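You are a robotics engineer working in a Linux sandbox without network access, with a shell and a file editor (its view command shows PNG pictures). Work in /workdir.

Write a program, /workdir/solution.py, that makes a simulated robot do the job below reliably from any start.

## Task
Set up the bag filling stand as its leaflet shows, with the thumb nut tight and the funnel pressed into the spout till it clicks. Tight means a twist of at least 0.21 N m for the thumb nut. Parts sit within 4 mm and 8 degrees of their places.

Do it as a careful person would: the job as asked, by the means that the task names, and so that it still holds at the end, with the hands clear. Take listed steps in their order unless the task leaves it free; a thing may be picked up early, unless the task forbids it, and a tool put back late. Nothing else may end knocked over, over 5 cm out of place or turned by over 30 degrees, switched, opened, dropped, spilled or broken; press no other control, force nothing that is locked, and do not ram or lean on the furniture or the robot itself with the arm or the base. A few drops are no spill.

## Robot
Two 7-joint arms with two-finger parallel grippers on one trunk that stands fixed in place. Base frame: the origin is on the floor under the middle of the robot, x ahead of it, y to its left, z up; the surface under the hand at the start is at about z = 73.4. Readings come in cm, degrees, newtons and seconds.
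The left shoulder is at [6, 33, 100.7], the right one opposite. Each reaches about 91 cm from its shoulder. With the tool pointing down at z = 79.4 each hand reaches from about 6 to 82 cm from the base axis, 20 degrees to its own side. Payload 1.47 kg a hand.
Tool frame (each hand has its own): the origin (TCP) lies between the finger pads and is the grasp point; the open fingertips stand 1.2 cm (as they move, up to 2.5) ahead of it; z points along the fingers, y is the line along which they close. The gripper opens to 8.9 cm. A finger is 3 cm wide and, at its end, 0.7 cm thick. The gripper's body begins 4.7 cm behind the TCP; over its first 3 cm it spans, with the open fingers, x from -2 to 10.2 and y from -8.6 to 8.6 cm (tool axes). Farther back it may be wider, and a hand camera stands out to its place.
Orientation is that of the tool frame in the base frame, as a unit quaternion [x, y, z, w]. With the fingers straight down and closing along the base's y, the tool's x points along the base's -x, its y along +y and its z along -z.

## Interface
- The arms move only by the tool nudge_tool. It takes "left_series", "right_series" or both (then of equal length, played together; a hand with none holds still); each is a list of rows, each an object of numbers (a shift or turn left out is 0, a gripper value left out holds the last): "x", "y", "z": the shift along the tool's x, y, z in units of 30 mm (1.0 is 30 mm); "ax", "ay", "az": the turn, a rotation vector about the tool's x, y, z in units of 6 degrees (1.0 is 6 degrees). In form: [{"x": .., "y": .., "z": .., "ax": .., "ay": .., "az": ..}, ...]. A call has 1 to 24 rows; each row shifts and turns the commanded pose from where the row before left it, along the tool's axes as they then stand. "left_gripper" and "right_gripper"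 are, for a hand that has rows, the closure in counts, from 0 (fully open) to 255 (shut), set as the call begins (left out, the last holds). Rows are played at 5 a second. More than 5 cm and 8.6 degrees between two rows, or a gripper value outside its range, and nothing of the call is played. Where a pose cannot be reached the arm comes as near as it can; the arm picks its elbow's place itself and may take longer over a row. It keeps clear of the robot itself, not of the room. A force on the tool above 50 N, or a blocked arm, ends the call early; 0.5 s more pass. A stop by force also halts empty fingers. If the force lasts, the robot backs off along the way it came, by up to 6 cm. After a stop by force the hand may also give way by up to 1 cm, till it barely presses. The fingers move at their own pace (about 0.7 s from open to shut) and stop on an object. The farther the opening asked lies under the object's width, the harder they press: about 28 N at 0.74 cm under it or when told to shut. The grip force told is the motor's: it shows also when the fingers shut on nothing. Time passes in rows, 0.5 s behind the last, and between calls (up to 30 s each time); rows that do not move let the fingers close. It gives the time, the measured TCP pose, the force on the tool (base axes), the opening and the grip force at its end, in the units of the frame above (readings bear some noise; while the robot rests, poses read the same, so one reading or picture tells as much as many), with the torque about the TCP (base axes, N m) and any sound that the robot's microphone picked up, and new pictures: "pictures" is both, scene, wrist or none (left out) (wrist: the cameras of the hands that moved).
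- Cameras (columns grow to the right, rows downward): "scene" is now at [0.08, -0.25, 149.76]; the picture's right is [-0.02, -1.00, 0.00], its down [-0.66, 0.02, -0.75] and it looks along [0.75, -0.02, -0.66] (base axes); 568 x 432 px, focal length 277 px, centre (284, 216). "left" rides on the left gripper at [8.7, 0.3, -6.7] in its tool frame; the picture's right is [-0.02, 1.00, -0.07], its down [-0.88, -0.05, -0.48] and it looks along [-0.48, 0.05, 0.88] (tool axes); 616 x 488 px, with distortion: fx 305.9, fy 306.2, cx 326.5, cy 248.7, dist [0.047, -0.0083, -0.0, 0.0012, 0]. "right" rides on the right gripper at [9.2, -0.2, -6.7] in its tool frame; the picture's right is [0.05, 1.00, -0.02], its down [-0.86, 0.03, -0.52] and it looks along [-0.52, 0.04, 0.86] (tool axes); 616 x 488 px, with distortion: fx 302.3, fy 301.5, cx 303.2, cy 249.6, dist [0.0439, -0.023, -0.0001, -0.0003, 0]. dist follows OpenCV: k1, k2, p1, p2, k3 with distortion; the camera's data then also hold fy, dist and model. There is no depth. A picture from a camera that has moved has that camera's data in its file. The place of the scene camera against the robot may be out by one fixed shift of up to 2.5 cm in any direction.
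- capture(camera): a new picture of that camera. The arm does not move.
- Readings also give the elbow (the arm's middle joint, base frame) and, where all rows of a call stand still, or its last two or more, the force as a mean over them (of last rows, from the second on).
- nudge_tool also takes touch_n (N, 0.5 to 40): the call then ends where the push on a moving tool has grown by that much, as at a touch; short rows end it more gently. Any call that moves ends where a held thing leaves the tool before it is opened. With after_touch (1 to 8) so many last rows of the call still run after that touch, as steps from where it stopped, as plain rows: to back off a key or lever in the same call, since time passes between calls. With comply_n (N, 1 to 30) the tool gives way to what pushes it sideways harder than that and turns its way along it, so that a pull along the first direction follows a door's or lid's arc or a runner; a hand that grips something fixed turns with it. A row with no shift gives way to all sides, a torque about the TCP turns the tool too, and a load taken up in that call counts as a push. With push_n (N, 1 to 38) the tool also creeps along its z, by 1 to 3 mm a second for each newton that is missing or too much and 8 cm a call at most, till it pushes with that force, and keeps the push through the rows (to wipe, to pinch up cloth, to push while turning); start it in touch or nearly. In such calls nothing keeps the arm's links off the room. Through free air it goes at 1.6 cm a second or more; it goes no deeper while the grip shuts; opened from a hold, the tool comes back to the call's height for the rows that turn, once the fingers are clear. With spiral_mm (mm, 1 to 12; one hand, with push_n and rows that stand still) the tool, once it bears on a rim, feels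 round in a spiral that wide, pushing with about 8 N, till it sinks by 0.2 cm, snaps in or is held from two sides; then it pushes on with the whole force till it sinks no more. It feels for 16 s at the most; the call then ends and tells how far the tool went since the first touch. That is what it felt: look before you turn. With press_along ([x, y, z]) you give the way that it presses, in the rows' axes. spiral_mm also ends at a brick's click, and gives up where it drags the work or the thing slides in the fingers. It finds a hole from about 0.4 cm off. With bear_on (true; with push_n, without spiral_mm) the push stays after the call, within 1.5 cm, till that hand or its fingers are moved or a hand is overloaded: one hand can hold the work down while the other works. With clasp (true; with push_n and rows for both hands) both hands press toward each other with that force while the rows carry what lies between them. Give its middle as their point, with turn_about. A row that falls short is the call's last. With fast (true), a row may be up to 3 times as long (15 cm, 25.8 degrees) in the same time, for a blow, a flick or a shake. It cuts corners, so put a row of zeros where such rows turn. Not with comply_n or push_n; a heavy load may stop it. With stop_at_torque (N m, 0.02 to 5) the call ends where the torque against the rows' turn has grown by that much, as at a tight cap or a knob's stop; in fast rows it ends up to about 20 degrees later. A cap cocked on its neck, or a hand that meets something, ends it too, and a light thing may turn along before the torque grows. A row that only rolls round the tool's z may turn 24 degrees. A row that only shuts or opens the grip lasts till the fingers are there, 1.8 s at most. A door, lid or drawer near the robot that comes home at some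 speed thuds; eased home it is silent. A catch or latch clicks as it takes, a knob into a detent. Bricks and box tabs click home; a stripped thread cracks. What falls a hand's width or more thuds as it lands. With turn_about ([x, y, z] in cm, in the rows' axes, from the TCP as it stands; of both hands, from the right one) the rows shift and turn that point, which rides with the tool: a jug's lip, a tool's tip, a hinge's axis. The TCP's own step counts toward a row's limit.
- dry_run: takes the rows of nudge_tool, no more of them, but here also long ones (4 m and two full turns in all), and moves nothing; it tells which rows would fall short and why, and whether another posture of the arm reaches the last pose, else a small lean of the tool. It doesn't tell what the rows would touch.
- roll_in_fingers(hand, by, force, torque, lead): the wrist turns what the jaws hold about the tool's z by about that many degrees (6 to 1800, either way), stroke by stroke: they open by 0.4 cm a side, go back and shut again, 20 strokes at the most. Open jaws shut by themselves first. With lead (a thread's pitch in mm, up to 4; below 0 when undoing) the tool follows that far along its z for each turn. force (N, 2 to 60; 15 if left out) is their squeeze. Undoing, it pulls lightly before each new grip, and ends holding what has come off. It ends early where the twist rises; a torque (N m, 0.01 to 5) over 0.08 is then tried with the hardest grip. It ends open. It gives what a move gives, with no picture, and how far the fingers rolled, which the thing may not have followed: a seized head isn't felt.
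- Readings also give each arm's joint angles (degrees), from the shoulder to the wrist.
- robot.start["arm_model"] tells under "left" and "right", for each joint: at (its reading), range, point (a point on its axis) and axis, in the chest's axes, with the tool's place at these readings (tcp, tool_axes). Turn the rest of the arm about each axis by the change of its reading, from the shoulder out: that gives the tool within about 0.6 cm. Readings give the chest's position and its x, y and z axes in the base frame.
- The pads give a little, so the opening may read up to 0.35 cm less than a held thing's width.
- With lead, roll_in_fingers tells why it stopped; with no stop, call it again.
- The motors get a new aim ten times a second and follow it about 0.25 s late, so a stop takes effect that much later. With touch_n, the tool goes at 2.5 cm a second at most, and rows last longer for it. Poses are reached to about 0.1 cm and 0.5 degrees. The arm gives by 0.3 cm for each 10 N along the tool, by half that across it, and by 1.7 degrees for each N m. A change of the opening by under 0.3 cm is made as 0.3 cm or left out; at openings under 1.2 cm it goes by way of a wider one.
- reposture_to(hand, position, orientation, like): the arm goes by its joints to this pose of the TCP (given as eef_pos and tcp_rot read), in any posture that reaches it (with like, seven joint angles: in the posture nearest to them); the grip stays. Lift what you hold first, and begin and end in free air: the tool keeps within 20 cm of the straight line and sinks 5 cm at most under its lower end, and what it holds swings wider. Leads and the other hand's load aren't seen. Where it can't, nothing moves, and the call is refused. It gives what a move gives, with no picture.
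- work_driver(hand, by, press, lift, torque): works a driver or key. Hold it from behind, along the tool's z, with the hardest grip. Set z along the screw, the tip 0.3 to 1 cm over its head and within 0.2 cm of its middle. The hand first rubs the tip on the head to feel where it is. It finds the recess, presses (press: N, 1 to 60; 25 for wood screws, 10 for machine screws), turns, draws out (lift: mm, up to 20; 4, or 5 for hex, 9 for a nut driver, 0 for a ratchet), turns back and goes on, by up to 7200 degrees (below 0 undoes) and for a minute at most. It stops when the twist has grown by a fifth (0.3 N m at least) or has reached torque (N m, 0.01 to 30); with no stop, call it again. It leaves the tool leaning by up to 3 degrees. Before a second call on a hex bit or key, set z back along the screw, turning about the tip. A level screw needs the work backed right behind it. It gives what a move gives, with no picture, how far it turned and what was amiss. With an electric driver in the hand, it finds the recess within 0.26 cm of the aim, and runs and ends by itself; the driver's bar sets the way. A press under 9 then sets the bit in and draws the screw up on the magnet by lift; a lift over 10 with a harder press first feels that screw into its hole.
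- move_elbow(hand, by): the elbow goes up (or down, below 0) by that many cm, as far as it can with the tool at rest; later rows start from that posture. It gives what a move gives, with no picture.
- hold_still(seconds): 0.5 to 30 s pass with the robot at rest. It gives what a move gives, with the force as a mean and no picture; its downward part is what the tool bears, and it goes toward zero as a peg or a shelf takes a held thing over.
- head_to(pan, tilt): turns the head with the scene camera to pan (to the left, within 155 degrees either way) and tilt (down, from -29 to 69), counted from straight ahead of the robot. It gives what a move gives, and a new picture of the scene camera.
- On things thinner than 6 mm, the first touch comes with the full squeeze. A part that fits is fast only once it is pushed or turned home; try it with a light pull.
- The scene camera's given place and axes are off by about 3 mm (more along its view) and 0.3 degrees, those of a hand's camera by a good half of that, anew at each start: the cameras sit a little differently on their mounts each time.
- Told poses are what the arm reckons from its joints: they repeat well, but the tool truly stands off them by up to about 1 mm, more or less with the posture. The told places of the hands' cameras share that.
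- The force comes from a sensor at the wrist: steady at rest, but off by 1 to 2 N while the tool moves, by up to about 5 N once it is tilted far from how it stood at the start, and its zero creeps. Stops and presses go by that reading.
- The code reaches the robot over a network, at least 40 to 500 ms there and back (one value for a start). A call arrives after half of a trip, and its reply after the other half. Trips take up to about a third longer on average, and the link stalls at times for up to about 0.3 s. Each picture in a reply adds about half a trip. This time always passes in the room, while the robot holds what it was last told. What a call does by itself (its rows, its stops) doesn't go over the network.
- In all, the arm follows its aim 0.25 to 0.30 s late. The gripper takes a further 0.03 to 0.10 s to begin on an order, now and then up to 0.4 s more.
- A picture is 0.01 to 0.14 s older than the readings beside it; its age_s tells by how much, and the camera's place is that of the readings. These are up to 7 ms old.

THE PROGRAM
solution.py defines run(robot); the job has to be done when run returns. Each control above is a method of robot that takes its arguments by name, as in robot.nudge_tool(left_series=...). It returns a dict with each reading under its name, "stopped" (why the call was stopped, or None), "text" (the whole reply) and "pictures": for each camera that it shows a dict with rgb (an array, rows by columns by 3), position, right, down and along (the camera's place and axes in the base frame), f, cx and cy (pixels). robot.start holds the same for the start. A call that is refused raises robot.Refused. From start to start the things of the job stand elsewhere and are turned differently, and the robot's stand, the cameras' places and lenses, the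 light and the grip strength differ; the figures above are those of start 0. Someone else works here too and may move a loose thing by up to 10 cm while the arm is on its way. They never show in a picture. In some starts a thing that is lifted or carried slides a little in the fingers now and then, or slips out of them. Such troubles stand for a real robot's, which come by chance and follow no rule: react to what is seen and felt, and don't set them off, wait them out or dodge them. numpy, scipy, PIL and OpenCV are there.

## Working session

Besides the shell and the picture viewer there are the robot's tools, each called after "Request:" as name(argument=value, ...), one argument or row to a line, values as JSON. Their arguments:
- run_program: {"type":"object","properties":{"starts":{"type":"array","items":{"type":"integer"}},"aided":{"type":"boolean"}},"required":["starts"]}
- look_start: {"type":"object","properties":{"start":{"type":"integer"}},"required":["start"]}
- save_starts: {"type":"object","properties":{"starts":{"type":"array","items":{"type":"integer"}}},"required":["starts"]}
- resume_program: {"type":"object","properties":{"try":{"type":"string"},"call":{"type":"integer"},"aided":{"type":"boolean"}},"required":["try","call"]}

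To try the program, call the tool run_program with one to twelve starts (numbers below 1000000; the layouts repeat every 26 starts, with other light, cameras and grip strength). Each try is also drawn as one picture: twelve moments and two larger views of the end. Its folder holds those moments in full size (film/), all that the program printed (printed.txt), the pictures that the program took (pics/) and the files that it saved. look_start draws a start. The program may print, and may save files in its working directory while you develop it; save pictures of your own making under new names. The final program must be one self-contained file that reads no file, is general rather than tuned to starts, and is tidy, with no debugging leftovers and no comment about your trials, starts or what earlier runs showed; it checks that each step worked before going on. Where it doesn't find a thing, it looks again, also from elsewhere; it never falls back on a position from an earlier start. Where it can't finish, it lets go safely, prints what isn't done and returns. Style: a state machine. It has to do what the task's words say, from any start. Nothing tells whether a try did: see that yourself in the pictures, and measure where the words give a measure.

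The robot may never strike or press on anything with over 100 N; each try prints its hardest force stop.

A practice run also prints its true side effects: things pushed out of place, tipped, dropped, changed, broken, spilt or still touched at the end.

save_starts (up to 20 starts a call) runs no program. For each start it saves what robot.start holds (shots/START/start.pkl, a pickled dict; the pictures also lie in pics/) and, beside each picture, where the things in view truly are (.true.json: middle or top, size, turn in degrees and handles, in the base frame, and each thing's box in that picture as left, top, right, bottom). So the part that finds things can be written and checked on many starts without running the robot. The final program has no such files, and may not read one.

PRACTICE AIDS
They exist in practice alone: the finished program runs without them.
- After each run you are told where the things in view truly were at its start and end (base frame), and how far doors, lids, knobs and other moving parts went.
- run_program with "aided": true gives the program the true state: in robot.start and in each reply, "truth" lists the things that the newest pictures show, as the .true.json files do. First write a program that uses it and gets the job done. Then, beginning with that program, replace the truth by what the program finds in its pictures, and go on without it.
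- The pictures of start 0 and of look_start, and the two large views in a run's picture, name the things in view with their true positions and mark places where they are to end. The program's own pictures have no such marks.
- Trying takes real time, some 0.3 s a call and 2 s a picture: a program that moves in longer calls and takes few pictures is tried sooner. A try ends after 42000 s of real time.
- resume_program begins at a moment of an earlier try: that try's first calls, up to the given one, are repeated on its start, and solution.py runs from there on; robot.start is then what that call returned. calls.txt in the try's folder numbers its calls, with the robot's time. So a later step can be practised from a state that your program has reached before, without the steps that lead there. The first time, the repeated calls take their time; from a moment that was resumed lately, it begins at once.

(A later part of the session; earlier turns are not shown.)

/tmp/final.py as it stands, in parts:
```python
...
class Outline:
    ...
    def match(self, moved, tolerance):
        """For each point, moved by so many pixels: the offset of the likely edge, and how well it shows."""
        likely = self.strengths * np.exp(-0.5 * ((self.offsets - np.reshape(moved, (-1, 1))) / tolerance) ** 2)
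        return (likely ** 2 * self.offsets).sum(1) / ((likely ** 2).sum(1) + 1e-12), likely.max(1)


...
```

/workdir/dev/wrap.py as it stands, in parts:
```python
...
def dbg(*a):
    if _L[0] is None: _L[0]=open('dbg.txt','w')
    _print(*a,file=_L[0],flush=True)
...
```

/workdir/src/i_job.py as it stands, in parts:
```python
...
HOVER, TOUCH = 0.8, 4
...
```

```bash
cd /workdir && wc -l runs/016_start2/dbg.txt; grep -v capture runs/016_start2/dbg.txt | head -90 | cut -c1-230
```

```text
422 runs/016_start2/dbg.txt
STATE carry call 50 real 2
  held 0.48 d [0.   0.   0.01] [-0.39  0.9  -0.12] spill dish err [ 0.22  0.17 -0.05] tilt 3.4/2 0.1s
    #52 t125 travel l rows16 {} [34.08, 57.07, 104.76] F [0.0, -0.4, -0.2] T [0.05, 0.0, -0.01] w 0.6 27.1  q [ 32 -42 -52 122 -32  87  -9]
    #53 t128 park l rows0 {'hand': 'left', 'position': [34.08, 57.07, 104.76], 'like': [-40.506306724801846, -21.40422304862713, -0.019237261357392208, 124.91696864060393, -0.18224688369711162, 76.34483470852537, -40.6775372488812
    #54 t132 travel l rows21 {} [53.94, -6.13, 81.79] F [0.0, -0.1, 0.1] T [-0.03, 0.03, -0.01] w 0.6 26.9  q [ 16  44  39  88 -51  64  21]
STATE align call 54 real 22
  held 0.49 d [ 0.   -0.01  0.02] [-0.56  0.16  0.02] spill dish err [ 0.13  0.2  -0.06] tilt 0.6/1 0.1s
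  track_stand True stand base like 0.56 stand base err [ 0.01 -0.06  0.03] tilt 0.0/0 yaw -51.1/-51.0 0.0s
    #56 t134 move l rows4 {} [54.18, -6.04, 78.0] F [-0.1, -0.1, 0.3] T [-0.03, 0.02, 0.0] w 0.6 27.0 
    #57 t135 move l rows1 {} [54.14, -6.09, 77.82] F [-0.1, -0.3, -0.3] T [0.02, 0.01, 0.0] w 0.6 27.0 
    #58 t136 move l rows1 {} [54.18, -6.1, 77.97] F [0.0, -0.1, 0.1] T [-0.02, 0.04, -0.01] w 0.6 27.4 
  held 0.47 d [-0.01 -0.01  0.  ] [-0.16 -0.09 -0.06] spill dish err [ 0.07  0.24 -0.1 ] tilt 0.9/1 0.2s
  track_stand True stand base like 0.51 stand base err [-0.01 -0.05  0.03] tilt 0.0/0 yaw -51.0/-51.0 0.0s
    #60 t138 move l rows1 {} [54.17, -6.12, 77.95] F [0.1, -0.1, 0.0] T [-0.01, 0.04, 0.0] w 0.6 27.4 
    #61 t139 move l rows1 {} [54.11, -6.0, 77.88] F [0.1, -0.1, 0.0] T [-0.01, 0.05, -0.01] w 0.6 27.2 
    #62 t140 move l rows1 {} [54.17, -6.15, 77.86] F [-0.2, -0.2, 0.1] T [0.0, 0.01, 0.0] w 0.6 27.6 
STATE insert call 62 real 32
    #63 t142 move l rows6 {'touch_n': 4} [54.25, -6.05, 76.74] F [0.3, 0.5, 0.4] T [0.01, 0.03, 0.03] w 0.6 27.1 {'stopped': '6 (left hand): the force on the tool changed by as much as was asked; the commanded pose now li'}
    #64 t143 set_opening l rows1 {'left_gripper': 195} [54.14, -6.15, 76.73] F [0.0, -0.2, 0.0] T [0.0, 0.01, 0.01] w 2.07 0.0 
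    #65 t144 move l rows6 {} [52.92, -7.21, 81.5] F [0.1, -0.2, 0.2] T [0.01, 0.03, 0.01] w 2.07 0.0 
STATE inspect call 65 real 38
    #67 t149 travel l rows12 {'left_gripper': 0} [58.87, -3.77, 87.54] F [-0.3, -0.3, -0.1] T [0.04, -0.04, -0.01] w 8.88 0.2  q [  9  45  38  75 -28  69  57]
  track_stand True stand base like 0.59 stand base err [ 0.04 -0.06  0.03] tilt 0.0/0 yaw -50.7/-51.0 0.1s
>> The spill dish is on the stand. [-0.12 -0.15  0.01] 0.6150262670783254
STATE choose call 68 real 43
  plan spacer sleeve 1.6 left pitch 10 yaw/lean -75.44956862309114 [-9.68 -2.51  0.  ]  0.4s
STATE approach call 68 real 43
    #69 t154 travel l rows15 {'left_gripper': 125} [68.56, 10.13, 96.71] F [-0.1, -0.2, 0.2] T [0.03, 0.0, 0.0] w 4.55 0.2  q [-14  47  55  66 -31  75 -41]
  track True spacer sleeve like 0.78 spacer sleeve err [-0.02 -0.07  0.01] tilt 0.0/0 0.0s
    #71 t155 travel l rows4 {'left_gripper': 125} [68.47, 9.95, 89.68] F [-0.1, 0.1, 0.0] T [-0.02, -0.01, 0.01] w 4.55 0.0  q [-16  51  54  74 -34  66 -39]
  track True spacer sleeve like 0.80 spacer sleeve err [-0.01 -0.07  0.01] tilt 0.0/0 0.1s
STATE take call 72 real 50
    #73 t157 move l rows1 {} [68.61, 9.94, 89.72] F [0.0, 0.1, 0.0] T [-0.03, 0.0, 0.0] w 4.55 0.0 
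    #74 t159 move l rows5 {'touch_n': 4} [68.78, 9.11, 84.76] F [-0.1, -0.1, 0.1] T [0.01, -0.01, 0.01] w 4.55 0.0 
    #75 t160 set_opening l rows1 {'left_gripper': 255} [68.78, 9.11, 84.77] F [-0.2, -0.3, -0.1] T [0.02, 0.01, 0.0] w 2.55 27.9 
    #76 t162 move l rows4 {} [68.74, 9.14, 87.78] F [0.1, -0.1, -0.3] T [0.0, 0.01, -0.01] w 2.55 27.5 
STATE carry call 76 real 56
  held 0.67 d [-0.02  0.01 -0.01] [ 0.22 -0.21 -0.01] spacer sleeve err [ 0.07 -0.06  0.01] tilt 0.2/0 0.1s
    #78 t165 travel l rows8 {} [63.75, 1.88, 106.52] F [-0.1, 0.0, -0.2] T [-0.01, -0.01, 0.0] w 2.55 27.5  q [ -1  39  52  59 -28  83  -9]
STATE align call 78 real 60
  held 0.64 d [-0.01  0.    0.01] [0.05 0.07 0.  ] spacer sleeve err [-0.   -0.08  0.04] tilt 0.2/0 0.1s
  track_stand True stand base like 0.61 stand base err [ 0.06 -0.09  0.03] tilt 0.0/0 yaw -50.9/-51.0 0.1s
    #80 t167 move l rows5 {} [63.8, 1.83, 102.44] F [-0.2, -0.1, -0.2] T [0.0, -0.01, 0.01] w 2.55 28.3 
    #81 t168 move l rows1 {} [63.79, 1.92, 102.55] F [-0.2, -0.4, -0.3] T [0.05, -0.02, 0.01] w 2.55 28.0 
    #82 t169 move l rows1 {} [63.81, 1.8, 102.54] F [0.1, -0.2, -0.3] T [0.02, 0.02, 0.0] w 2.55 27.3 
  held 0.66 d [-0. -0.  0.] [ 0.   -0.02  0.01] spacer sleeve err [ 0.06 -0.05 -0.04] tilt 0.3/0 0.1s
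  track_stand True stand base like 0.69 stand base err [ 0.08 -0.06  0.03] tilt 0.0/0 yaw -50.9/-51.0 0.1s
    #84 t170 move l rows1 {} [63.79, 1.92, 102.54] F [-0.1, -0.3, -0.5] T [0.02, 0.0, 0.0] w 2.55 28.0 
STATE insert call 84 real 68
    #85 t176 move l rows24 {'touch_n': 4} [63.72, 1.88, 95.37] F [0.1, 0.0, -0.1] T [-0.01, 0.03, 0.0] w 2.55 28.1 
    #86 t181 move l rows24 {'touch_n': 4} [63.72, 1.83, 88.32] F [-0.2, -0.2, -0.5] T [0.07, -0.04, 0.01] w 2.55 28.2 
    #87 t184 move l rows9 {'touch_n': 4} [63.73, 1.86, 86.0] F [0.2, 0.8, 0.7] T [0.0, -0.02, -0.01] w 2.55 28.1 {'stopped': '9 (left hand): the force on the tool changed by as much as was asked; the commanded pose now li'}
    #88 t185 set_opening l rows1 {'left_gripper': 139} [63.72, 1.85, 85.99] F [-0.1, -0.3, 0.1] T [0.04, 0.01, 0.01] w 4.05 0.0 
    #89 t186 move l rows5 {} [63.18, 2.47, 90.93] F [-0.2, 0.1, -0.1] T [-0.03, -0.02, 0.0] w 4.05 0.0 
STATE inspect call 89 real 86
    #91 t190 travel l rows11 {'left_gripper': 0} [61.52, 1.2, 92.61] F [0.0, 0.0, 0.2] T [-0.02, 0.0, 0.0] w 8.83 0.1  q [  2  30  37  92 -33  53  60]
  track_stand True stand base like 0.66 stand base err [ 0.05 -0.07  0.03] tilt 0.0/0 yaw -50.8/-51.0 0.1s
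>> The spacer sleeve is on the stand. [-0.09 -0.03 -0.01] 0.10035167988954666
STATE choose call 92 real 91
  plan ring arm 2.3 left pitch 10 yaw/lean -8.88830635192737 [ 1.55  9.88 -0.  ]  0.0s
STATE approach call 92 real 91
    #93 t194 travel l rows11 {'left_gripper': 110} [40.3, 24.5, 87.29] F [-0.2, -0.1, 0.3] T [0.0, -0.03, 0.01] w 5.04 0.0  q [-25  -8  38 139   6  57   0]
  track True ring arm like 0.62 ring arm err [-0.06 -0.03  0.04] tilt 0.0/0 yaw 81.0/81.0 0.1s
    #95 t196 travel l rows4 {'left_gripper': 110} [40.41, 24.69, 80.13] F [0.1, -0.2, 0.2] T [0.01, 0.01, 0.0] w 5.04 0.1  q [-26   3  39 143  -1  43   5]
  track True ring arm like 0.62 ring arm err [-0.06 -0.03  0.04] tilt 0.0/0 yaw 81.0/81.0 0.1s
STATE take call 96 real 97
    #97 t197 move l rows1 {} [40.46, 24.58, 80.15] F [-0.2, 0.1, 0.2] T [-0.03, -0.04, 0.01] w 5.04 0.1 
    #98 t200 move l rows5 {'touch_n': 4} [39.45, 24.75, 75.29] F [0.1, -0.2, 0.3] T [0.01, -0.01, 0.0] w 5.04 0.0 
    #99 t200 move l rows1 {} [39.53, 24.75, 75.25] F [-0.1, -0.1, 0.2] T [0.0, 0.0, 0.01] w 5.04 0.0 
    #100 t202 set_opening l rows1 {'left_gripper': 255} [39.55, 24.82, 75.26] F [-0.3, 0.1, 0.3] T [-0.01, -0.01, 0.01] w 3.04 28.2 
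    #101 t204 move l rows4 {} [39.52, 24.8, 78.27] F [0.0, 0.0, -0.1] T [-0.01, 0.0, -0.01] w 3.04 28.0 
STATE carry call 101 real 104
  held 0.58 d [-0.03  0.    0.05] [-0.37  0.5  -0.16] ring arm err [-0.01 -0.08  0.04] tilt 0.1/0 yaw 80.9/81.0 0.2s
    #103 t209 travel l rows21 {} [63.72, 1.83, 97.22] F [0.0, 0.1, -0.1] T [-0.03, -0.01, 0.01] w 3.04 27.8  q [  2  44  50  66 -43  81 -91]
STATE align call 103 real 110
  held 0.58 d [-0.01  0.01  0.04] [-0.01 -0.04 -0.03] ring arm err [0.01 0.08 0.04] tilt 0.3/0 yaw -50.3/-50.0 0.2s
  track_stand True stand base like 0.00 stand base err [ 0.11 -0.04  0.03] tilt 0.0/0 yaw -50.7/-51.0 0.0s
    #105 t211 move l rows5 {} [63.69, 1.71, 92.98] F [0.1, -0.1, -0.3] T [-0.01, 0.0, 0.0] w 3.04 27.7 
    #106 t212 move l rows1 {} [63.68, 1.67, 93.07] F [-0.1, 0.2, -0.1] T [-0.06, -0.02, -0.01] w 3.04 28.3 
    #107 t213 move l rows1 {} [63.78, 1.76, 93.06] F [0.0, -0.1, -0.3] T [0.0, -0.03, -0.01] w 3.04 27.8 
  held 0.56 d [ 0. -0. -0.] [-0.03  0.08  0.01] ring arm err [ 0.03  0.05 -0.01] tilt 0.4/0 yaw -50.8/-51.0 0.2s
  track_stand True stand base like 0.00 stand base err [ 0.11 -0.03  0.03] tilt 0.0/0 yaw -50.7/-51.0 0.0s
    #109 t214 move l rows1 {} [63.66, 1.77, 93.03] F [0.1, -0.2, -0.4] T [0.02, 0.01, 0.0] w 3.04 27.8 
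    #110 t215 move l rows1 {} [63.71, 1.73, 92.99] F [0.3, -0.3, -0.5] T [0.04, 0.04, 0.01] w 3.04 27.9 
    #111 t216 move l rows1 {} [63.77, 1.66, 93.08] F [0.0, -0.2, 0.1] T [0.01, 0.01, 0.0] w 3.04 28.0 
STATE insert call 111 real 119
    #112 t219 move l rows14 {'touch_n': 4} [63.76, 1.73, 90.49] F [-0.4, 0.0, -0.5] T [-0.02, 0.02, 0.02] w 3.04 28.4 {'stopped': '11 (left hand): the force on the tool changed by as much as was asked; the commanded pose now l'}
    #113 t229 insert l rows3 {'push_n': 7, 'spiral_mm': 4} [63.74, 1.84, 89.42] F [-1.6, -1.1, -0.1] T [0.02, 0.02, 0.02] w 3.04 27.4 {'stopped': '3 (left hand): it sank and bears again, or is held from two sides; the commanded po
    #114 t230 set_opening l rows1 {'left_gripper': 124} [63.74, 1.96, 89.31] F [0.0, 0.1, -0.2] T [-0.03, 0.0, 0.0] w 4.55 0.1 
    #115 t232 move l rows6 {} [63.08, 1.38, 94.31] F [0.3, 0.1, 0.5] T [-0.03, 0.04, 0.01] w 4.55 0.2 
```

```bash
cd /workdir && grep -v capture runs/016_start2/dbg.txt | sed -n '91,400p' | sed "s/ (left hand): / /; s/the force on the tool changed by as much as was asked.*/TOUCH/; s/'left_gripper'/g/" | awk '/STATE (approach|take)/{skip=1} /STATE (carry|choose)/{skip=0} !skip' | grep -v "move l rows1 {}" | cut -c1-200 | head -150
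```

```text
STATE inspect call 115 real 137
    #117 t237 travel l rows16 {g: 0} [57.25, -2.03, 99.68] F [0.2, 0.0, 0.0] T [-0.01, 0.02, 0.01] w 8.88 0.1  q [  4  24  40  89 -28  62  11]
  track_stand True stand base like 0.67 stand base err [ 0.06 -0.06  0.03] tilt 0.0/0 yaw -51.0/-51.0 0.1s
>> The ring arm is on the stand. [-0.02  0.01 -0.28] 6.0919650673891725
STATE choose call 118 real 142
  plan thumb nut 3.2 right pitch 10 yaw/lean 126.87617497520962 [ 8.  6. -0.]  0.4s
STATE carry call 127 real 156
  held 0.78 d [ 0.01 -0.01  0.02] [ 0.14 -0.44 -0.03] thumb nut err [ 0.05 -0.09 -0.05] tilt 0.5/0 0.1s
    #129 t260 travel r rows19 {} [63.75, 1.72, 97.04] F [0.6, -0.6, 0.0] T [0.08, 0.09, 0.03] w 2.88 28.4  q [ 50  35 -27  73  15  63   2]
STATE align call 129 real 163
  held 0.79 d [-0.02  0.    0.02] [ 0.08 -0.24 -0.08] thumb nut err [-0.03 -0.02 -0.1 ] tilt 0.3/1 0.1s
  track_stand True stand base like 0.54 stand base err [ 0.02 -0.01  0.03] tilt 0.0/0 yaw -51.2/-51.0 0.1s
    #131 t263 move r rows5 {} [63.62, 1.97, 93.07] F [0.0, -0.1, 0.4] T [0.02, 0.01, 0.01] w 2.88 27.6 
    #132 t264 move r rows1 {} [63.73, 1.89, 92.96] F [0.6, -0.1, 0.1] T [0.02, 0.09, 0.01] w 2.88 27.6 
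    #133 t265 move r rows1 {} [63.62, 1.86, 93.1] F [0.9, 0.1, 0.3] T [-0.01, 0.14, 0.01] w 2.88 27.7 
  held 0.79 d [-0.01 -0.    0.02] [ 0.04 -0.26 -0.04] thumb nut err [-0.07  0.02 -0.06] tilt 0.4/1 0.1s
  track_stand True stand base like 0.55 stand base err [ 0.04 -0.03  0.03] tilt 0.0/0 yaw -51.3/-51.0 0.1s
    #135 t266 move r rows1 {} [63.75, 1.84, 92.95] F [0.3, -0.6, 0.1] T [0.08, 0.05, 0.01] w 2.88 27.8 
    #136 t267 move r rows1 {} [63.72, 1.86, 93.04] F [0.4, -0.4, 0.1] T [0.06, 0.06, 0.02] w 2.88 27.8 
STATE insert call 136 real 172
    #137 t269 move r rows6 {'touch_n': 4} [63.61, 1.87, 91.62] F [0.7, 0.1, 0.8] T [0.04, 0.18, 0.04] w 2.88 27.8 {'stopped': '6 (right hand): TOUCH
    #138 t270 set_opening r rows1 {'right_gripper': 129} [63.7, 1.91, 91.6] F [0.7, -0.4, 0.2] T [0.06, 0.11, 0.02] w 4.44 0.1 
    #139 t272 move r rows5 {} [62.77, 1.54, 96.46] F [0.5, -0.5, -0.4] T [0.07, 0.07, 0.01] w 4.44 0.1 
STATE inspect call 139 real 177
    #141 t275 travel r rows11 {'right_gripper': 0} [60.21, 3.88, 101.13] F [0.3, -0.3, 0.3] T [0.05, 0.05, 0.01] w 8.88 0.0  q [ 51  27 -19  78   0  63 -45]
  track_stand True stand base like 0.65 stand base err [ 0.04 -0.04  0.03] tilt 0.0/0 yaw -51.1/-51.0 0.2s
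>> The thumb nut is on the stand. [-0.    0.01  0.11] 0.9131386677313161
STATE choose call 142 real 182
STATE reach_nut call 142 real 182
    #143 t281 travel r rows20 {} [33.89, -57.02, 104.68] F [0.1, -0.3, -0.1] T [0.06, 0.02, 0.0] w 8.88 0.0  q [ 21 -35 -47 123 -25  83 -16]
    #144 t283 park r rows0 {'hand': 'right', 'position': [33.89, -57.02, 104.68], 'like': [-40.554544773851305, -21.473549714572805, -0.011782878569908735, 125.04746199333154, -0.25132600538850985, 76
    #145 t288 travel l rows19 {g: 114} [63.86, 1.89, 96.58] F [0.1, -0.1, 0.2] T [0.01, 0.0, 0.0] w 4.88 0.0  q [ 10  44  32  58 -22  82 125]
STATE turn_nut call 145 real 190
  track_stand True stand base like 0.57 stand base err [ 0.05 -0.04  0.03] tilt 0.0/0 yaw -51.2/-51.0 0.1s
  track_nut None thumb nut like 0.78 thumb nut err [ 0.05 -0.09  0.1 ] tilt 0.0/0 0.1s
    #147 t291 move l rows6 {'touch_n': 4} [63.85, 1.93, 91.43] F [0.2, -0.1, 0.4] T [0.0, 0.02, 0.0] w 4.88 0.0 
    #149 t294 set_opening l rows1 {g: 255} [63.85, 1.88, 91.53] F [-1.2, -0.1, 0.4] T [-0.03, 0.05, 0.01] w 2.88 28.2 
    #150 t299 turn_nut l rows24 {'stop_at_torque': 0.15} [63.86, 2.02, 91.46] F [-0.9, 2.5, 0.9] T [0.02, -0.01, 0.03] w 2.88 27.7 
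    #151 t301 turn_nut l rows5 {'stop_at_torque': 0.15} [63.9, 2.0, 91.45] F [-1.5, 3.2, 0.6] T [-0.07, -0.01, 0.03] w 2.88 27.9 
    #152 t302 set_opening l rows1 {g: 114} [63.9, 1.87, 91.44] F [0.3, 0.1, 0.5] T [-0.04, 0.04, 0.01] w 4.92 0.0 
    #153 t306 turn_nut l rows13 {'fast': True} [63.84, 1.93, 91.79] F [0.3, -0.1, 0.4] T [0.0, 0.05, 0.01] w 4.92 0.0 
STATE turn_nut call 153 real 211
  track_stand True stand base like 0.58 stand base err [ 0.06 -0.02  0.03] tilt 0.0/0 yaw -51.1/-51.0 0.1s
  track_nut None thumb nut like 0.07 thumb nut err [ 0.05 -0.08  0.01] tilt 0.0/0 0.1s
    #155 t307 move l rows2 {'touch_n': 4} [63.81, 1.94, 91.31] F [-0.1, 0.2, 0.0] T [-0.05, 0.0, 0.01] w 4.92 0.1 
    #159 t311 set_opening l rows1 {g: 255} [63.86, 1.99, 91.33] F [1.9, -0.7, 0.3] T [-0.02, 0.05, 0.01] w 2.92 28.0 
    #160 t316 turn_nut l rows24 {'stop_at_torque': 0.15} [63.84, 1.92, 91.27] F [-1.3, 2.4, 2.0] T [-0.04, -0.02, 0.05] w 2.92 27.9 
    #161 t318 turn_nut l rows5 {'stop_at_torque': 0.15} [63.82, 1.94, 91.25] F [-1.1, 2.5, 0.9] T [-0.02, -0.01, 0.04] w 2.92 28.0 
    #162 t319 set_opening l rows1 {g: 114} [63.76, 1.87, 91.24] F [0.3, -0.3, 0.3] T [0.02, 0.05, 0.0] w 4.92 0.1 
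    #163 t322 turn_nut l rows13 {'fast': True} [63.91, 1.98, 91.58] F [0.0, 0.2, 0.6] T [-0.03, 0.0, 0.01] w 4.92 0.1 
STATE turn_nut call 163 real 232
  track_stand True stand base like 0.56 stand base err [ 0.05 -0.01  0.03] tilt 0.0/0 yaw -51.2/-51.0 0.1s
  track_nut None thumb nut like 0.43 thumb nut err [ 0.04 -0.07  0.03] tilt 0.0/0 0.1s
    #165 t324 move l rows2 {'touch_n': 4} [63.78, 1.88, 91.28] F [0.0, 0.1, 0.1] T [-0.04, 0.02, 0.01] w 4.92 0.0 
    #169 t328 set_opening l rows1 {g: 255} [63.82, 1.92, 91.39] F [0.9, -0.3, 0.5] T [0.0, 0.02, 0.0] w 2.92 28.1 
    #170 t333 turn_nut l rows24 {'stop_at_torque': 0.15} [63.86, 2.01, 91.34] F [-0.8, 2.4, 2.9] T [0.02, 0.04, 0.04] w 2.92 28.0 
    #171 t335 turn_nut l rows5 {'stop_at_torque': 0.15} [63.89, 1.99, 91.32] F [-1.4, 2.7, 1.2] T [-0.05, 0.0, 0.04] w 2.92 27.8 
    #172 t336 set_opening l rows1 {g: 114} [63.86, 1.92, 91.27] F [0.2, -0.2, 0.1] T [0.01, 0.03, 0.01] w 4.92 0.0 
    #173 t339 turn_nut l rows13 {'fast': True} [63.76, 1.86, 91.71] F [0.2, -0.6, 0.3] T [0.07, 0.03, 0.02] w 4.92 0.1 
STATE turn_nut call 173 real 252
  track_stand True stand base like 0.56 stand base err [0.11 0.01 0.03] tilt 0.0/0 yaw -51.1/-51.0 0.1s
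  track_nut None thumb nut like 0.72 thumb nut err [ 0.1  -0.04  0.05] tilt 0.0/0 0.1s
    #175 t341 move l rows4 {'touch_n': 4} [63.9, 1.94, 91.16] F [0.2, -0.2, -0.1] T [0.01, 0.04, 0.01] w 4.92 0.1 
    #179 t345 set_opening l rows1 {g: 255} [63.86, 1.89, 91.18] F [-2.2, 0.5, 0.5] T [-0.03, 0.03, 0.01] w 2.92 27.5 
    #180 t350 turn_nut l rows24 {'stop_at_torque': 0.15} [63.87, 2.07, 91.12] F [-6.2, 1.2, 3.4] T [-0.01, -0.08, 0.04] w 2.92 27.6 
    #181 t352 turn_nut l rows5 {'stop_at_torque': 0.15} [63.95, 2.09, 91.11] F [-3.5, 1.3, 1.6] T [-0.07, -0.02, 0.03] w 2.92 27.7 
    #182 t354 set_opening l rows1 {g: 114} [63.95, 2.11, 91.1] F [0.2, -0.3, 0.1] T [0.01, 0.02, 0.02] w 4.92 0.0 
    #183 t357 turn_nut l rows13 {'fast': True} [63.98, 1.83, 91.43] F [0.1, -0.3, 0.0] T [0.01, 0.01, 0.01] w 4.92 0.1 
STATE turn_nut call 183 real 273
  track_stand True stand base like 0.60 stand base err [ 0.09 -0.07  0.03] tilt 0.0/0 yaw -52.1/-52.0 0.1s
  track_nut None thumb nut like 0.44 thumb nut err [0.04 0.01 0.08] tilt 0.0/0 0.1s
    #185 t358 move l rows1 {'touch_n': 4} [63.93, 1.93, 91.1] F [0.1, -0.4, 0.2] T [0.04, 0.02, 0.02] w 4.92 0.1 
    #189 t362 set_opening l rows1 {g: 255} [63.91, 2.06, 91.16] F [-0.1, 0.1, 0.2] T [-0.01, 0.07, 0.0] w 2.92 27.8 
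    #190 t368 turn_nut l rows24 {'stop_at_torque': 0.15} [63.92, 1.98, 91.1] F [-4.3, 2.8, 1.1] T [-0.12, -0.06, 0.04] w 2.92 28.0 
    #191 t369 turn_nut l rows5 {'stop_at_torque': 0.15} [63.88, 2.0, 91.08] F [-1.7, 2.0, 1.0] T [-0.03, 0.01, 0.04] w 2.92 27.9 
    #192 t370 set_opening l rows1 {g: 114} [63.88, 1.89, 91.08] F [0.1, 0.1, 0.4] T [-0.03, 0.01, 0.01] w 4.92 0.0 
    #193 t374 turn_nut l rows13 {'fast': True} [63.98, 2.09, 91.37] F [0.1, 0.3, 0.1] T [-0.05, 0.02, 0.02] w 4.92 0.0 
STATE turn_nut call 193 real 295
  track_stand True stand base like 0.60 stand base err [ 0.05 -0.08  0.03] tilt 0.0/0 yaw -52.1/-52.0 0.1s
  track_nut None thumb nut like 0.25 thumb nut err [ 0.01 -0.    0.01] tilt 0.0/0 0.1s
    #195 t375 move l rows2 {'touch_n': 4} [63.97, 1.99, 91.07] F [0.0, -0.2, -0.2] T [0.01, 0.01, 0.02] w 4.92 0.1 
    #199 t379 set_opening l rows1 {g: 255} [63.9, 1.96, 91.17] F [-0.3, 0.4, 2.9] T [-0.01, 0.0, 0.01] w 2.92 27.9 
    #200 t385 turn_nut l rows24 {'stop_at_torque': 0.15} [63.92, 2.1, 91.09] F [0.4, -0.6, 2.7] T [0.0, 0.02, 0.04] w 2.92 27.6 
    #201 t386 turn_nut l rows5 {'stop_at_torque': 0.15} [63.96, 2.08, 91.08] F [0.6, -0.3, 3.1] T [0.0, 0.02, 0.04] w 2.92 27.8 
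    #202 t388 set_opening l rows1 {g: 114} [63.98, 2.08, 90.97] F [0.0, -0.1, 0.5] T [0.0, -0.02, 0.01] w 4.92 0.0 
    #203 t391 turn_nut l rows13 {'fast': True} [63.95, 1.99, 91.44] F [-0.3, -0.2, 0.1] T [0.01, -0.04, 0.01] w 4.92 0.1 
STATE turn_nut call 203 real 317
  track_stand True stand base like 0.56 stand base err [ 0.09 -0.05  0.03] tilt 0.0/0 yaw -52.1/-52.0 0.1s
  track_nut None thumb nut like 0.43 thumb nut err [0.04 0.03 0.04] tilt 0.0/0 0.1s
    #205 t392 move l rows1 {'touch_n': 4} [63.9, 2.03, 91.09] F [0.0, -0.3, 0.4] T [0.02, 0.01, 0.01] w 4.92 0.0 
    #207 t395 set_opening l rows1 {g: 255} [63.91, 2.03, 90.99] F [0.1, 0.0, 0.0] T [-0.02, 0.01, 0.01] w 2.92 27.8 
    #208 t400 turn_nut l rows24 {'stop_at_torque': 0.15} [63.93, 1.99, 90.91] F [0.0, -0.1, 3.1] T [-0.02, 0.06, 0.04] w 2.92 27.6 
    #209 t402 turn_nut l rows5 {'stop_at_torque': 0.15} [63.92, 1.99, 90.89] F [-0.1, 0.0, 2.5] T [0.0, -0.02, 0.03] w 2.92 27.5 
    #210 t404 set_opening l rows1 {g: 114} [63.97, 2.04, 90.84] F [0.3, -0.2, 0.3] T [0.0, 0.05, 0.01] w 4.92 0.1 
    #211 t407 turn_nut l rows13 {'fast': True} [63.94, 1.98, 91.29] F [0.1, 0.0, 0.5] T [-0.02, 0.0, 0.0] w 4.92 0.1 
STATE turn_nut call 211 real 339
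  track_stand True stand base like 0.55 stand base err [ 0.09 -0.05  0.03] tilt 0.0/0 yaw -52.1/-52.0 0.1s
  track_nut None thumb nut like 0.72 thumb nut err [0.04 0.02 0.06] tilt 0.0/0 0.1s
    #213 t408 move l rows1 {'touch_n': 4} [63.9, 2.07, 90.91] F [0.2, 0.1, 0.6] T [-0.04, 0.02, 0.0] w 4.92 0.0 
    #217 t412 set_opening l rows1 {g: 255} [63.93, 2.04, 90.91] F [0.2, -0.1, 0.0] T [-0.02, -0.03, 0.01] w 2.88 28.1 
    #218 t418 turn_nut l rows24 {'stop_at_torque': 0.15} [63.92, 2.03, 90.85] F [0.4, -0.4, 0.3] T [0.04, 0.03, 0.05] w 2.88 28.0 
    #219 t419 turn_nut l rows5 {'stop_at_torque': 0.15} [63.88, 2.03, 90.83] F [0.2, -0.6, 0.2] T [0.03, 0.02, -0.02] w 2.88 27.4 
    #220 t420 set_opening l rows1 {g: 114} [63.88, 2.04, 90.83] F [0.3, -0.1, -0.1] T [-0.01, 0.03, 0.0] w 4.92 0.0 
    #221 t424 turn_nut l rows13 {'fast': True} [63.91, 2.06, 91.13] F [0.2, 0.0, 0.3] T [-0.04, 0.03, 0.02] w 4.92 0.1 
STATE turn_nut call 221 real 362
  track_stand True stand base like 0.53 stand base err [ 0.11 -0.07  0.03] tilt 0.0/0 yaw -52.1/-52.0 0.1s
  track_nut None thumb nut like 0.75 thumb nut err [ 0.04 -0.09  0.08] tilt 0.0/0 0.1s
    #223 t426 move l rows4 {'touch_n': 4} [63.9, 1.97, 90.84] F [-0.1, -0.5, 0.2] T [0.04, 0.0, 0.01] w 4.92 0.1 
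    #227 t430 set_opening l rows1 {g: 255} [63.92, 1.96, 90.84] F [1.1, 0.1, 0.0] T [0.0, -0.01, 0.02] w 2.92 28.0 
    #228 t435 turn_nut l rows24 {'stop_at_torque': 0.15} [63.91, 2.13, 90.8] F [0.2, 0.1, 2.6] T [0.07, 0.02, -0.01] w 2.92 27.5 
    #229 t437 turn_nut l rows5 {'stop_at_torque': 0.15} [63.96, 2.12, 90.79] F [0.6, -0.4, 2.7] T [0.07, 0.01, 0.01] w 2.92 27.9 
    #230 t438 set_opening l rows1 {g: 114} [63.91, 2.12, 90.68] F [0.2, -0.2, 0.0] T [0.01, 0.02, 0.0] w 4.92 0.1 
    #231 t441 turn_nut l rows13 {'fast': True} [63.89, 1.93, 91.16] F [0.6, -0.2, -0.2] T [0.01, 0.08, 0.0] w 4.92 0.1 
STATE turn_nut call 231 real 386
  track_stand True stand base like 0.57 stand base err [-0.01 -0.08  0.03] tilt 0.0/0 yaw -52.0/-52.0 0.1s
  track_nut None thumb nut like 0.45 thumb nut err [ 0.03 -0.09  0.  ] tilt 0.0/0 0.1s
    #233 t442 move l rows2 {'touch_n': 4} [63.96, 2.01, 90.72] F [0.1, -0.4, -0.2] T [0.04, 0.01, 0.01] w 4.92 0.1 
    #235 t445 set_opening l rows1 {g: 255} [63.92, 2.0, 90.83] F [-0.2, -0.2, 0.3] T [0.03, 0.09, 0.02] w 2.88 27.8 
    #236 t450 turn_nut l rows24 {'stop_at_torque': 0.15} [63.9, 2.02, 90.8] F [0.2, 0.0, 3.0] T [-0.02, 0.05, 0.04] w 2.88 28.0 
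    #237 t456 turn_nut l rows24 {'stop_at_torque': 0.15} [63.91, 2.06, 90.77] F [0.1, 0.3, 2.6] T [-0.04, 0.01, 0.03] w 2.88 27.7 
    #238 t461 turn_nut l rows24 {'stop_at_torque': 0.15} [63.94, 2.06, 90.75] F [-1.0, 2.4, 2.0] T [-0.06, -0.03, 0.04] w 2.88 27.9 
    #239 t463 turn_nut l rows5 {'stop_at_torque': 0.15} [63.94, 2.05, 90.74] F [-0.5, 2.6, 0.7] T [-0.06, 0.03, 0.04] w 2.88 27.8 
    #240 t464 set_opening l rows1 {g: 114} [63.93, 2.02, 90.72] F [0.3, -0.1, 0.2] T [0.0, 0.03, 0.01] w 4.92 0.0 
    #241 t467 turn_nut l rows13 {'fast': True} [63.96, 1.96, 91.1] F [0.1, 0.1, -0.1] T [-0.03, 0.0, 0.0] w 4.92 0.0 
STATE turn_nut call 241 real 430
  track_stand True stand base like 0.57 stand base err [-0.03 -0.07  0.03] tilt 0.0/0 yaw -52.1/-52.0 0.1s
  track_nut None thumb nut like 0.27 thumb nut err [ 0.02 -0.1   0.03] tilt 0.0/0 0.1s
    #243 t469 move l rows2 {'touch_n': 4} [63.91, 1.98, 90.67] F [0.3, -0.2, 0.1] T [0.0, 0.04, 0.01] w 4.92 0.0 
    #247 t473 set_opening l rows1 {g: 255} [63.93, 2.06, 90.72] F [0.9, 0.3, 0.1] T [0.01, 0.1, 0.0] w 2.88 27.4 
    #248 t478 turn_nut l rows24 {'stop_at_torque': 0.15} [63.94, 2.04, 90.7] F [0.6, 1.6, 1.9] T [-0.13, 0.18, 0.1] w 2.88 28.3 {'stopped': '22 the torque grew by the amount asked; the commanded pose 
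    #249 t479 turn_nut l rows1 {} [63.94, 2.04, 90.7] F [-0.2, 1.4, 1.2] T [-0.17, 0.09, 0.16] w 2.88 27.6 
    #250 t480 turn_nut l rows1 {} [63.94, 2.04, 90.7] F [1.1, -1.0, -0.2] T [0.02, -0.14, 0.04] w 2.88 28.0 
    #251 t481 turn_nut l rows1 {} [63.94, 2.04, 90.7] F [1.2, -1.4, 0.3] T [0.09, -0.1, 0.04] w 2.88 28.1 
    #252 t482 turn_nut l rows1 {} [63.94, 2.04, 90.7] F [-1.4, 1.3, 0.8] T [-0.31, -0.04, 0.2] w 2.88 28.0 
    #253 t483 turn_nut l rows1 {} [63.94, 2.04, 90.7] F [0.7, -1.5, 0.0] T [0.26, 0.04, 0.22] w 2.88 28.2 
    #254 t484 turn_nut l rows1 {} [63.94, 2.04, 90.7] F [-0.2, -0.7, -0.1] T [-0.16, -0.08, 0.23] w 2.88 28.0 
    #255 t484 turn_nut l rows1 {} [63.94, 2.04, 90.7] F [-0.2, 0.4, 0.7] T [0.1, 0.19, 0.35] w 2.88 27.8 
    #256 t486 set_opening l rows1 {g: 129} [63.94, 2.04, 90.7] F [0.3, 0.0, 0.0] T [-0.03, 0.04, 0.02] w 4.44 0.0 
    #257 t487 move l rows5 {} [63.94, 2.03, 95.76] F [0.0, -0.1, -0.2] T [-0.01, 0.0, 0.0] w 4.44 0.1 
STATE choose call 257 real 461
  plan bag spout 2.4 right pitch 0 yaw/lean 119.79310517902229 [ 0. -0.  0.]  0.9s
STATE carry call 266 real 477
  held 0.61 d [ 0.07 -0.01  0.02] [ 0.14 -0.08  0.02] bag spout err [ 0.01 -0.01 -0.03] tilt 0.3/0 0.1s
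    #268 t512 travel r rows17 {} [57.62, -2.8, 99.98] F [0.2, -0.3, -0.7] T [0.05, 0.01, 0.0] w 4.53 27.3  q [16 25 18 78 -8 77 12]
STATE align call 268 real 484
  held 0.58 d [-0.03 -0.   -0.02] [ 0.15  0.56 -0.01] bag spout err [-0.02  0.02  0.03] tilt 0.5/0 0.1s
  track_stand True stand base like 0.50 stand base err [-0.04 -0.02  0.03] tilt 0.0/0 yaw -52.0/-52.0 0.1s
    #270 t514 move r rows5 {} [57.74, -2.77, 95.9] F [-0.2, -0.6, -0.4] T [0.08, -0.04, 0.01] w 4.53 27.9 
    #271 t515 move r rows1 {} [57.59, -2.74, 95.88] F [0.0, -0.4, -0.7] T [0.06, -0.02, 0.01] w 4.53 27.8 
    #272 t516 move r rows1 {} [57.72, -2.86, 95.84] F [0.4, -0.4, -0.5] T [0.05, 0.04, 0.01] w 4.53 27.8 
```

View /workdir/runs/016_start2/film.png

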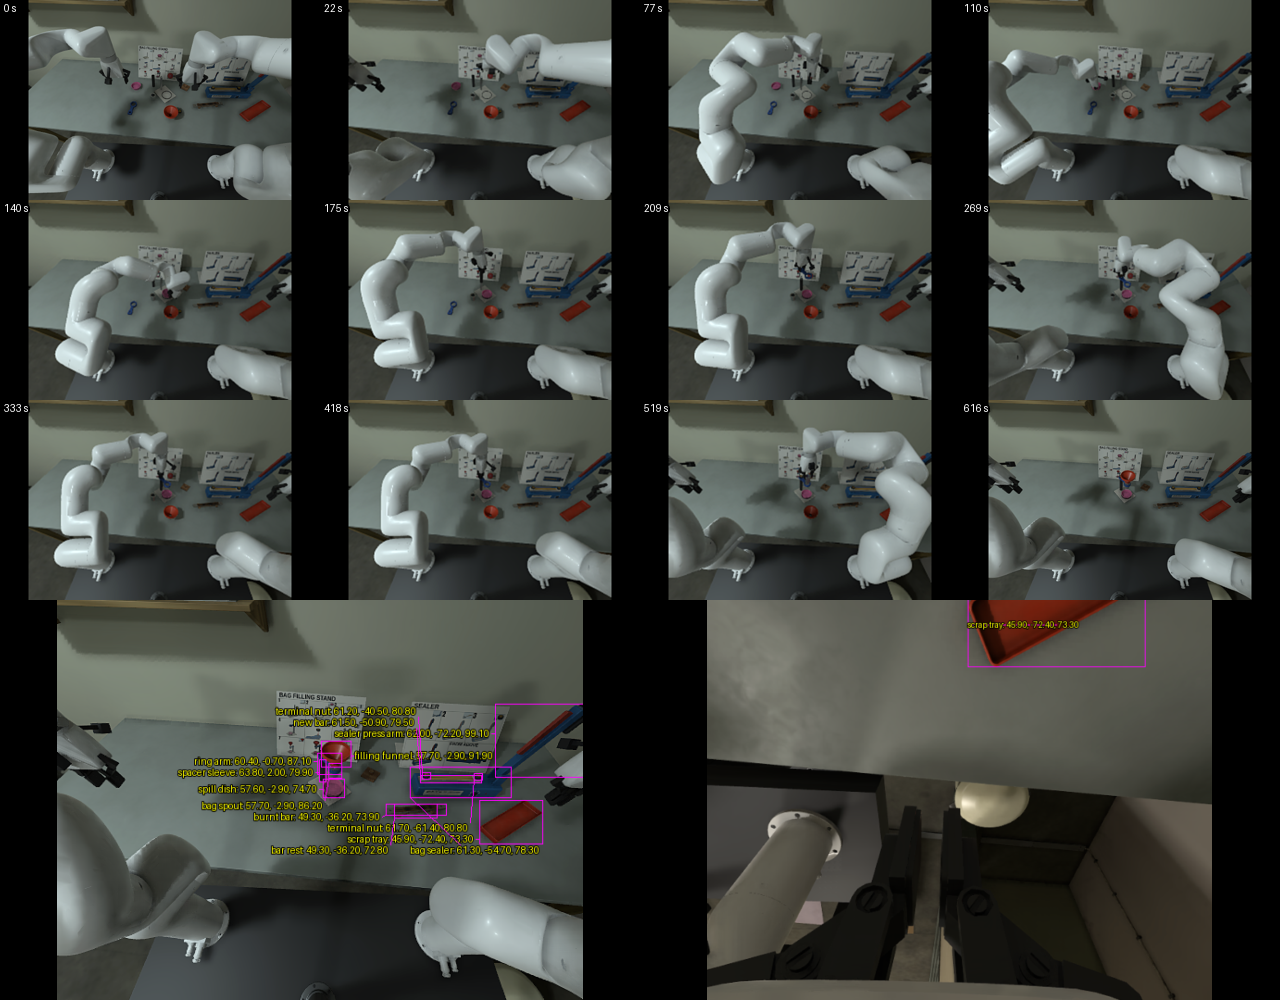

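```bash
cd /workdir && cat > dev/show.sh <<'E'
# usage: show.sh run from_call to_call [width]
awk -v a=$2 -v b=$3 '{ if (match($0,/^ *#[0-9]+/)) n=substr($1,2)+0; if (n>=a && n<=b) print }' /workdir/runs/$1*/dbg.txt | grep -v ' capture$' | sed "s/ (\(left\|right\) hand): / /; s/the force on the tool changed by as much as was asked[^']*/TOUCH/; s/'\(left\|right\)_gripper'/g/; s/; the commanded[^']*//; s/{'hand.*orientation[^}]*}/REPOSTURE/; s/^ *//; s/, / /g" | cut -c1-${4:-200}
E
sh dev/show.sh 016 277 400 330 | awk '/STATE (approach|take)/{skip=1} /STATE (carry|choose)/{skip=0} !skip'
```

```text
#277 t524 move r rows20 {'touch_n': 4} [57.81 -2.79 90.46] F [-0.1 -0.5 0.3] T [0.07 -0.02 0.0] w 4.53 27.7 {'stopped': '20 TOUCH'}
#278 t525 set_opening r rows1 {g: 82} [57.81 -2.78 90.46] F [0.0 -0.4 0.2] T [0.05 -0.01 0.0] w 6.05 0.1 
#279 t527 move r rows5 {} [57.84 -2.71 95.46] F [-0.1 -0.6 -0.3] T [0.09 -0.02 0.0] w 6.05 0.0 
STATE inspect call 279 real 502
#281 t530 travel r rows10 {g: 0} [57.36 -0.94 98.62] F [0.0 -0.9 -0.5] T [0.13 -0.01 0.0] w 8.88 0.1  q [ 12  29  27  77 -13  76 -43]
track_stand True stand base like 0.62 stand base err [-0.03 -0.06  0.03] tilt 0.0/0 yaw -52.2/-52.0 0.2s
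>> The bag spout is on the stand. [ 0.07 -0.04  0.01] 1.3053115292090929
STATE choose call 282 real 506
plan funnel 0.0 right pitch 0 yaw/lean 45.71275226444637 [ 0. -0.  0.]  0.0s
STATE carry call 290 real 517
held 0.60 d [ 0.01 -0.06  0.1 ] [ 2.43  0.98 -0.06] funnel err [0.03 0.03 0.1 ] tilt 2.6/3 0.2s
#292 t546 travel r rows10 {} [53.98 0.15 102.9] F [-0.5 -0.6 -0.4] T [0.1 -0.07 0.01] w 0.6 26.6  q [ 15  24  27  76 -13  83 -10]
STATE align call 292 real 524
held 0.58 d [ 0.01 -0.02 -0.02] [ 0.17  0.1  -0.16] funnel err [0.01 0.05 0.11] tilt 1.0/1 0.2s
track_stand True stand base like 0.59 stand base err [-0.02 -0.08  0.03] tilt 0.0/0 yaw -52.4/-52.0 0.1s
#294 t548 move r rows5 {} [53.99 0.26 98.67] F [0.0 -0.2 0.1] T [0.05 0.0 0.0] w 0.6 27.1 
#295 t549 move r rows1 {} [54.13 0.28 98.8] F [0.1 -0.4 -0.4] T [0.07 0.02 0.0] w 0.6 27.4 
#296 t550 move r rows1 {} [53.99 0.27 98.77] F [0.2 -0.3 -0.5] T [0.06 0.03 0.0] w 0.6 27.5 
held 0.61 d [ 0.01 -0.01 -0.02] [ 0.1   0.06 -0.04] funnel err [0.01 0.04 0.11] tilt 1.4/1 0.2s
track_stand True stand base like 0.54 stand base err [-0.04 -0.09  0.03] tilt 0.0/0 yaw -52.4/-52.0 0.1s
STATE insert call 297 real 532
#298 t553 move r rows9 {'touch_n': 4} [54.01 0.34 96.81] F [-0.1 -0.3 0.5] T [0.1 -0.03 0.01] w 0.6 26.9 {'stopped': '9 TOUCH'}
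#299 t570 insert r rows3 {'push_n': 7 'spiral_mm': 4} [53.84 -0.21 96.89] F [-2.9 6.0 5.6] T [0.33 0.04 0.2] w 0.6 26.8 {'the right tool went since the first touch': [-0.15 -0.54 0.12]}
#300 t571 move r rows1 {} [53.86 -0.25 96.96] F [-1.7 5.1 3.2] T [0.4 -0.06 0.19] w 0.6 27.1 
#301 t572 move r rows1 {} [53.86 -0.24 96.96] F [-0.8 3.9 2.0] T [0.36 -0.07 0.17] w 0.6 26.6 
#302 t573 move r rows1 {} [53.87 -0.21 96.97] F [-0.4 3.2 1.3] T [0.33 -0.06 0.14] w 0.6 27.0 
#303 t574 move r rows1 {} [53.89 -0.19 96.97] F [-0.4 2.4 0.3] T [0.29 -0.06 0.12] w 0.6 27.3 
#304 t575 move r rows1 {} [53.89 -0.19 96.97] F [-0.5 2.4 0.3] T [0.3 -0.06 0.11] w 0.6 27.2 
#305 t576 move r rows1 {} [53.87 -0.17 96.96] F [0.0 2.0 -0.1] T [0.28 -0.08 0.11] w 0.6 27.0 
#306 t577 set_opening r rows1 {g: 195} [53.97 -0.29 96.95] F [-0.2 -0.4 -0.1] T [0.07 -0.04 0.01] w 2.07 0.1 
#307 t579 move r rows6 {} [53.89 0.08 101.94] F [-0.2 -0.4 -0.3] T [0.05 -0.04 0.0] w 2.07 0.1 
STATE inspect call 307 real 592
#309 t583 travel r rows12 {g: 0} [56.44 -2.52 104.56] F [0.3 -0.2 -0.3] T [0.04 0.02 0.01] w 8.88 0.1  q [ 18  12  17  93 -13  62  45]
track_stand True stand base like 0.57 stand base err [-0.02 -0.08  0.03] tilt 0.0/0 yaw -52.3/-52.0 0.2s
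>> The funnel is on the stand. [-0.11 -0.11  0.3 ] 0.4034108777337661
STATE choose call 310 real 596
STATE press_funnel call 310 real 596
#311 t586 travel r rows9 {g: 226} [57.75 -2.86 100.73] F [0.1 -0.6 0.0] T [0.1 0.0 0.01] w 1.03 0.0  q [14 26 21 76 -9 79  6]
#312 t590 move r rows17 {'touch_n': 4} [57.76 -2.85 93.89] F [0.0 -0.5 0.7] T [0.09 -0.05 0.01] w 1.03 0.0 {'stopped': '16 TOUCH'}
#313 t591 press_funnel r rows1 {} [57.78 -2.83 93.88] F [-0.4 -0.6 2.6] T [0.07 -0.03 0.01] w 1.03 0.0 
#314 t592 press_funnel r rows1 {} [57.77 -2.82 93.86] F [0.0 -1.0 4.8] T [0.08 -0.02 0.0] w 1.03 0.0 
#315 t593 press_funnel r rows1 {} [57.76 -2.82 93.84] F [-0.7 -0.7 7.6] T [0.09 0.01 0.01] w 1.03 0.1 
#316 t594 press_funnel r rows1 {} [57.79 -2.85 93.83] F [-0.8 -0.9 8.7] T [0.09 0.01 0.01] w 1.03 0.0 
#317 t594 press_funnel r rows1 {} [57.81 -2.84 93.81] F [-2.0 -1.5 11.5] T [0.06 0.02 0.01] w 1.03 0.0 
#318 t595 press_funnel r rows1 {} [57.82 -2.84 93.79] F [-3.2 -2.2 14.2] T [0.04 0.04 0.01] w 0.99 0.1 
#319 t596 press_funnel r rows1 {} [57.84 -2.84 93.76] F [-4.5 -3.0 16.9] T [0.04 0.06 0.02] w 0.99 0.0 
#320 t597 press_funnel r rows1 {} [57.85 -2.8 93.73] F [-5.6 -3.7 19.8] T [0.03 0.1 0.02] w 1.03 0.1 
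#321 t598 press_funnel r rows1 {} [57.87 -2.75 93.71] F [-6.2 -4.3 20.9] T [0.03 0.1 0.02] w 1.03 0.2 
#322 t599 press_funnel r rows1 {} [57.83 -2.75 93.6] F [-7.1 -5.4 23.0] T [0.07 0.04 0.01] w 1.03 0.1 {'heard': 'snap'}
#323 t600 press_funnel r rows1 {} [57.84 -2.73 93.59] F [-9.3 -6.2 25.6] T [0.02 0.09 -0.01] w 1.08 0.1 
#324 t601 press_funnel r rows1 {} [57.84 -2.72 93.58] F [-10.2 -6.0 28.4] T [0.05 0.12 -0.02] w 1.08 0.2 
#325 t601 press_funnel r rows1 {} [57.85 -2.71 93.57] F [-11.3 -6.7 31.1] T [0.05 0.1 -0.04] w 1.08 0.5 
#326 t602 press_funnel r rows1 {} [57.84 -2.7 93.56] F [-10.8 -6.9 33.6] T [0.06 0.08 -0.04] w 1.08 0.5 
#327 t603 press_funnel r rows1 {} [57.85 -2.68 93.54] F [-12.0 -7.7 36.4] T [0.06 0.08 -0.06] w 1.08 0.4 
#328 t604 press_funnel r rows1 {} [57.84 -2.66 93.54] F [-14.6 -8.9 40.0] T [-0.21 0.05 -0.01] w 0.85 7.6 
#329 t605 move r rows1 {} [57.58 -2.58 93.41] F [1.0 3.5 12.3] T [0.25 -0.05 -0.02] w 0.99 0.1 
#330 t606 move r rows1 {} [57.56 -2.64 93.42] F [2.2 3.0 6.7] T [0.23 -0.09 0.01] w 0.97 0.1 
#331 t607 move r rows1 {} [57.58 -2.66 93.43] F [1.4 1.1 4.6] T [0.19 -0.08 0.02] w 0.97 0.2 
#332 t608 move r rows1 {} [57.58 -2.73 93.47] F [1.9 1.1 2.9] T [0.15 -0.07 0.01] w 0.97 0.1 
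#333 t609 move r rows1 {} [57.62 -2.76 93.48] F [0.9 -0.5 1.5] T [0.11 -0.02 0.01] w 0.92 0.1 
#334 t611 move r rows8 {} [57.73 -2.87 100.52] F [-0.2 -0.5 -0.2] T [0.07 -0.05 0.0] w 0.97 0.1 
STATE choose call 335 real 650
STATE finish call 335 real 650
#336 t616 travel r rows18 {} [33.69 -57.0 104.63] F [-0.1 -0.1 -0.2] T [0.02 -0.04 0.0] w 0.97 0.0  q [-19 -22 -17 124  -6  77 -34]
```

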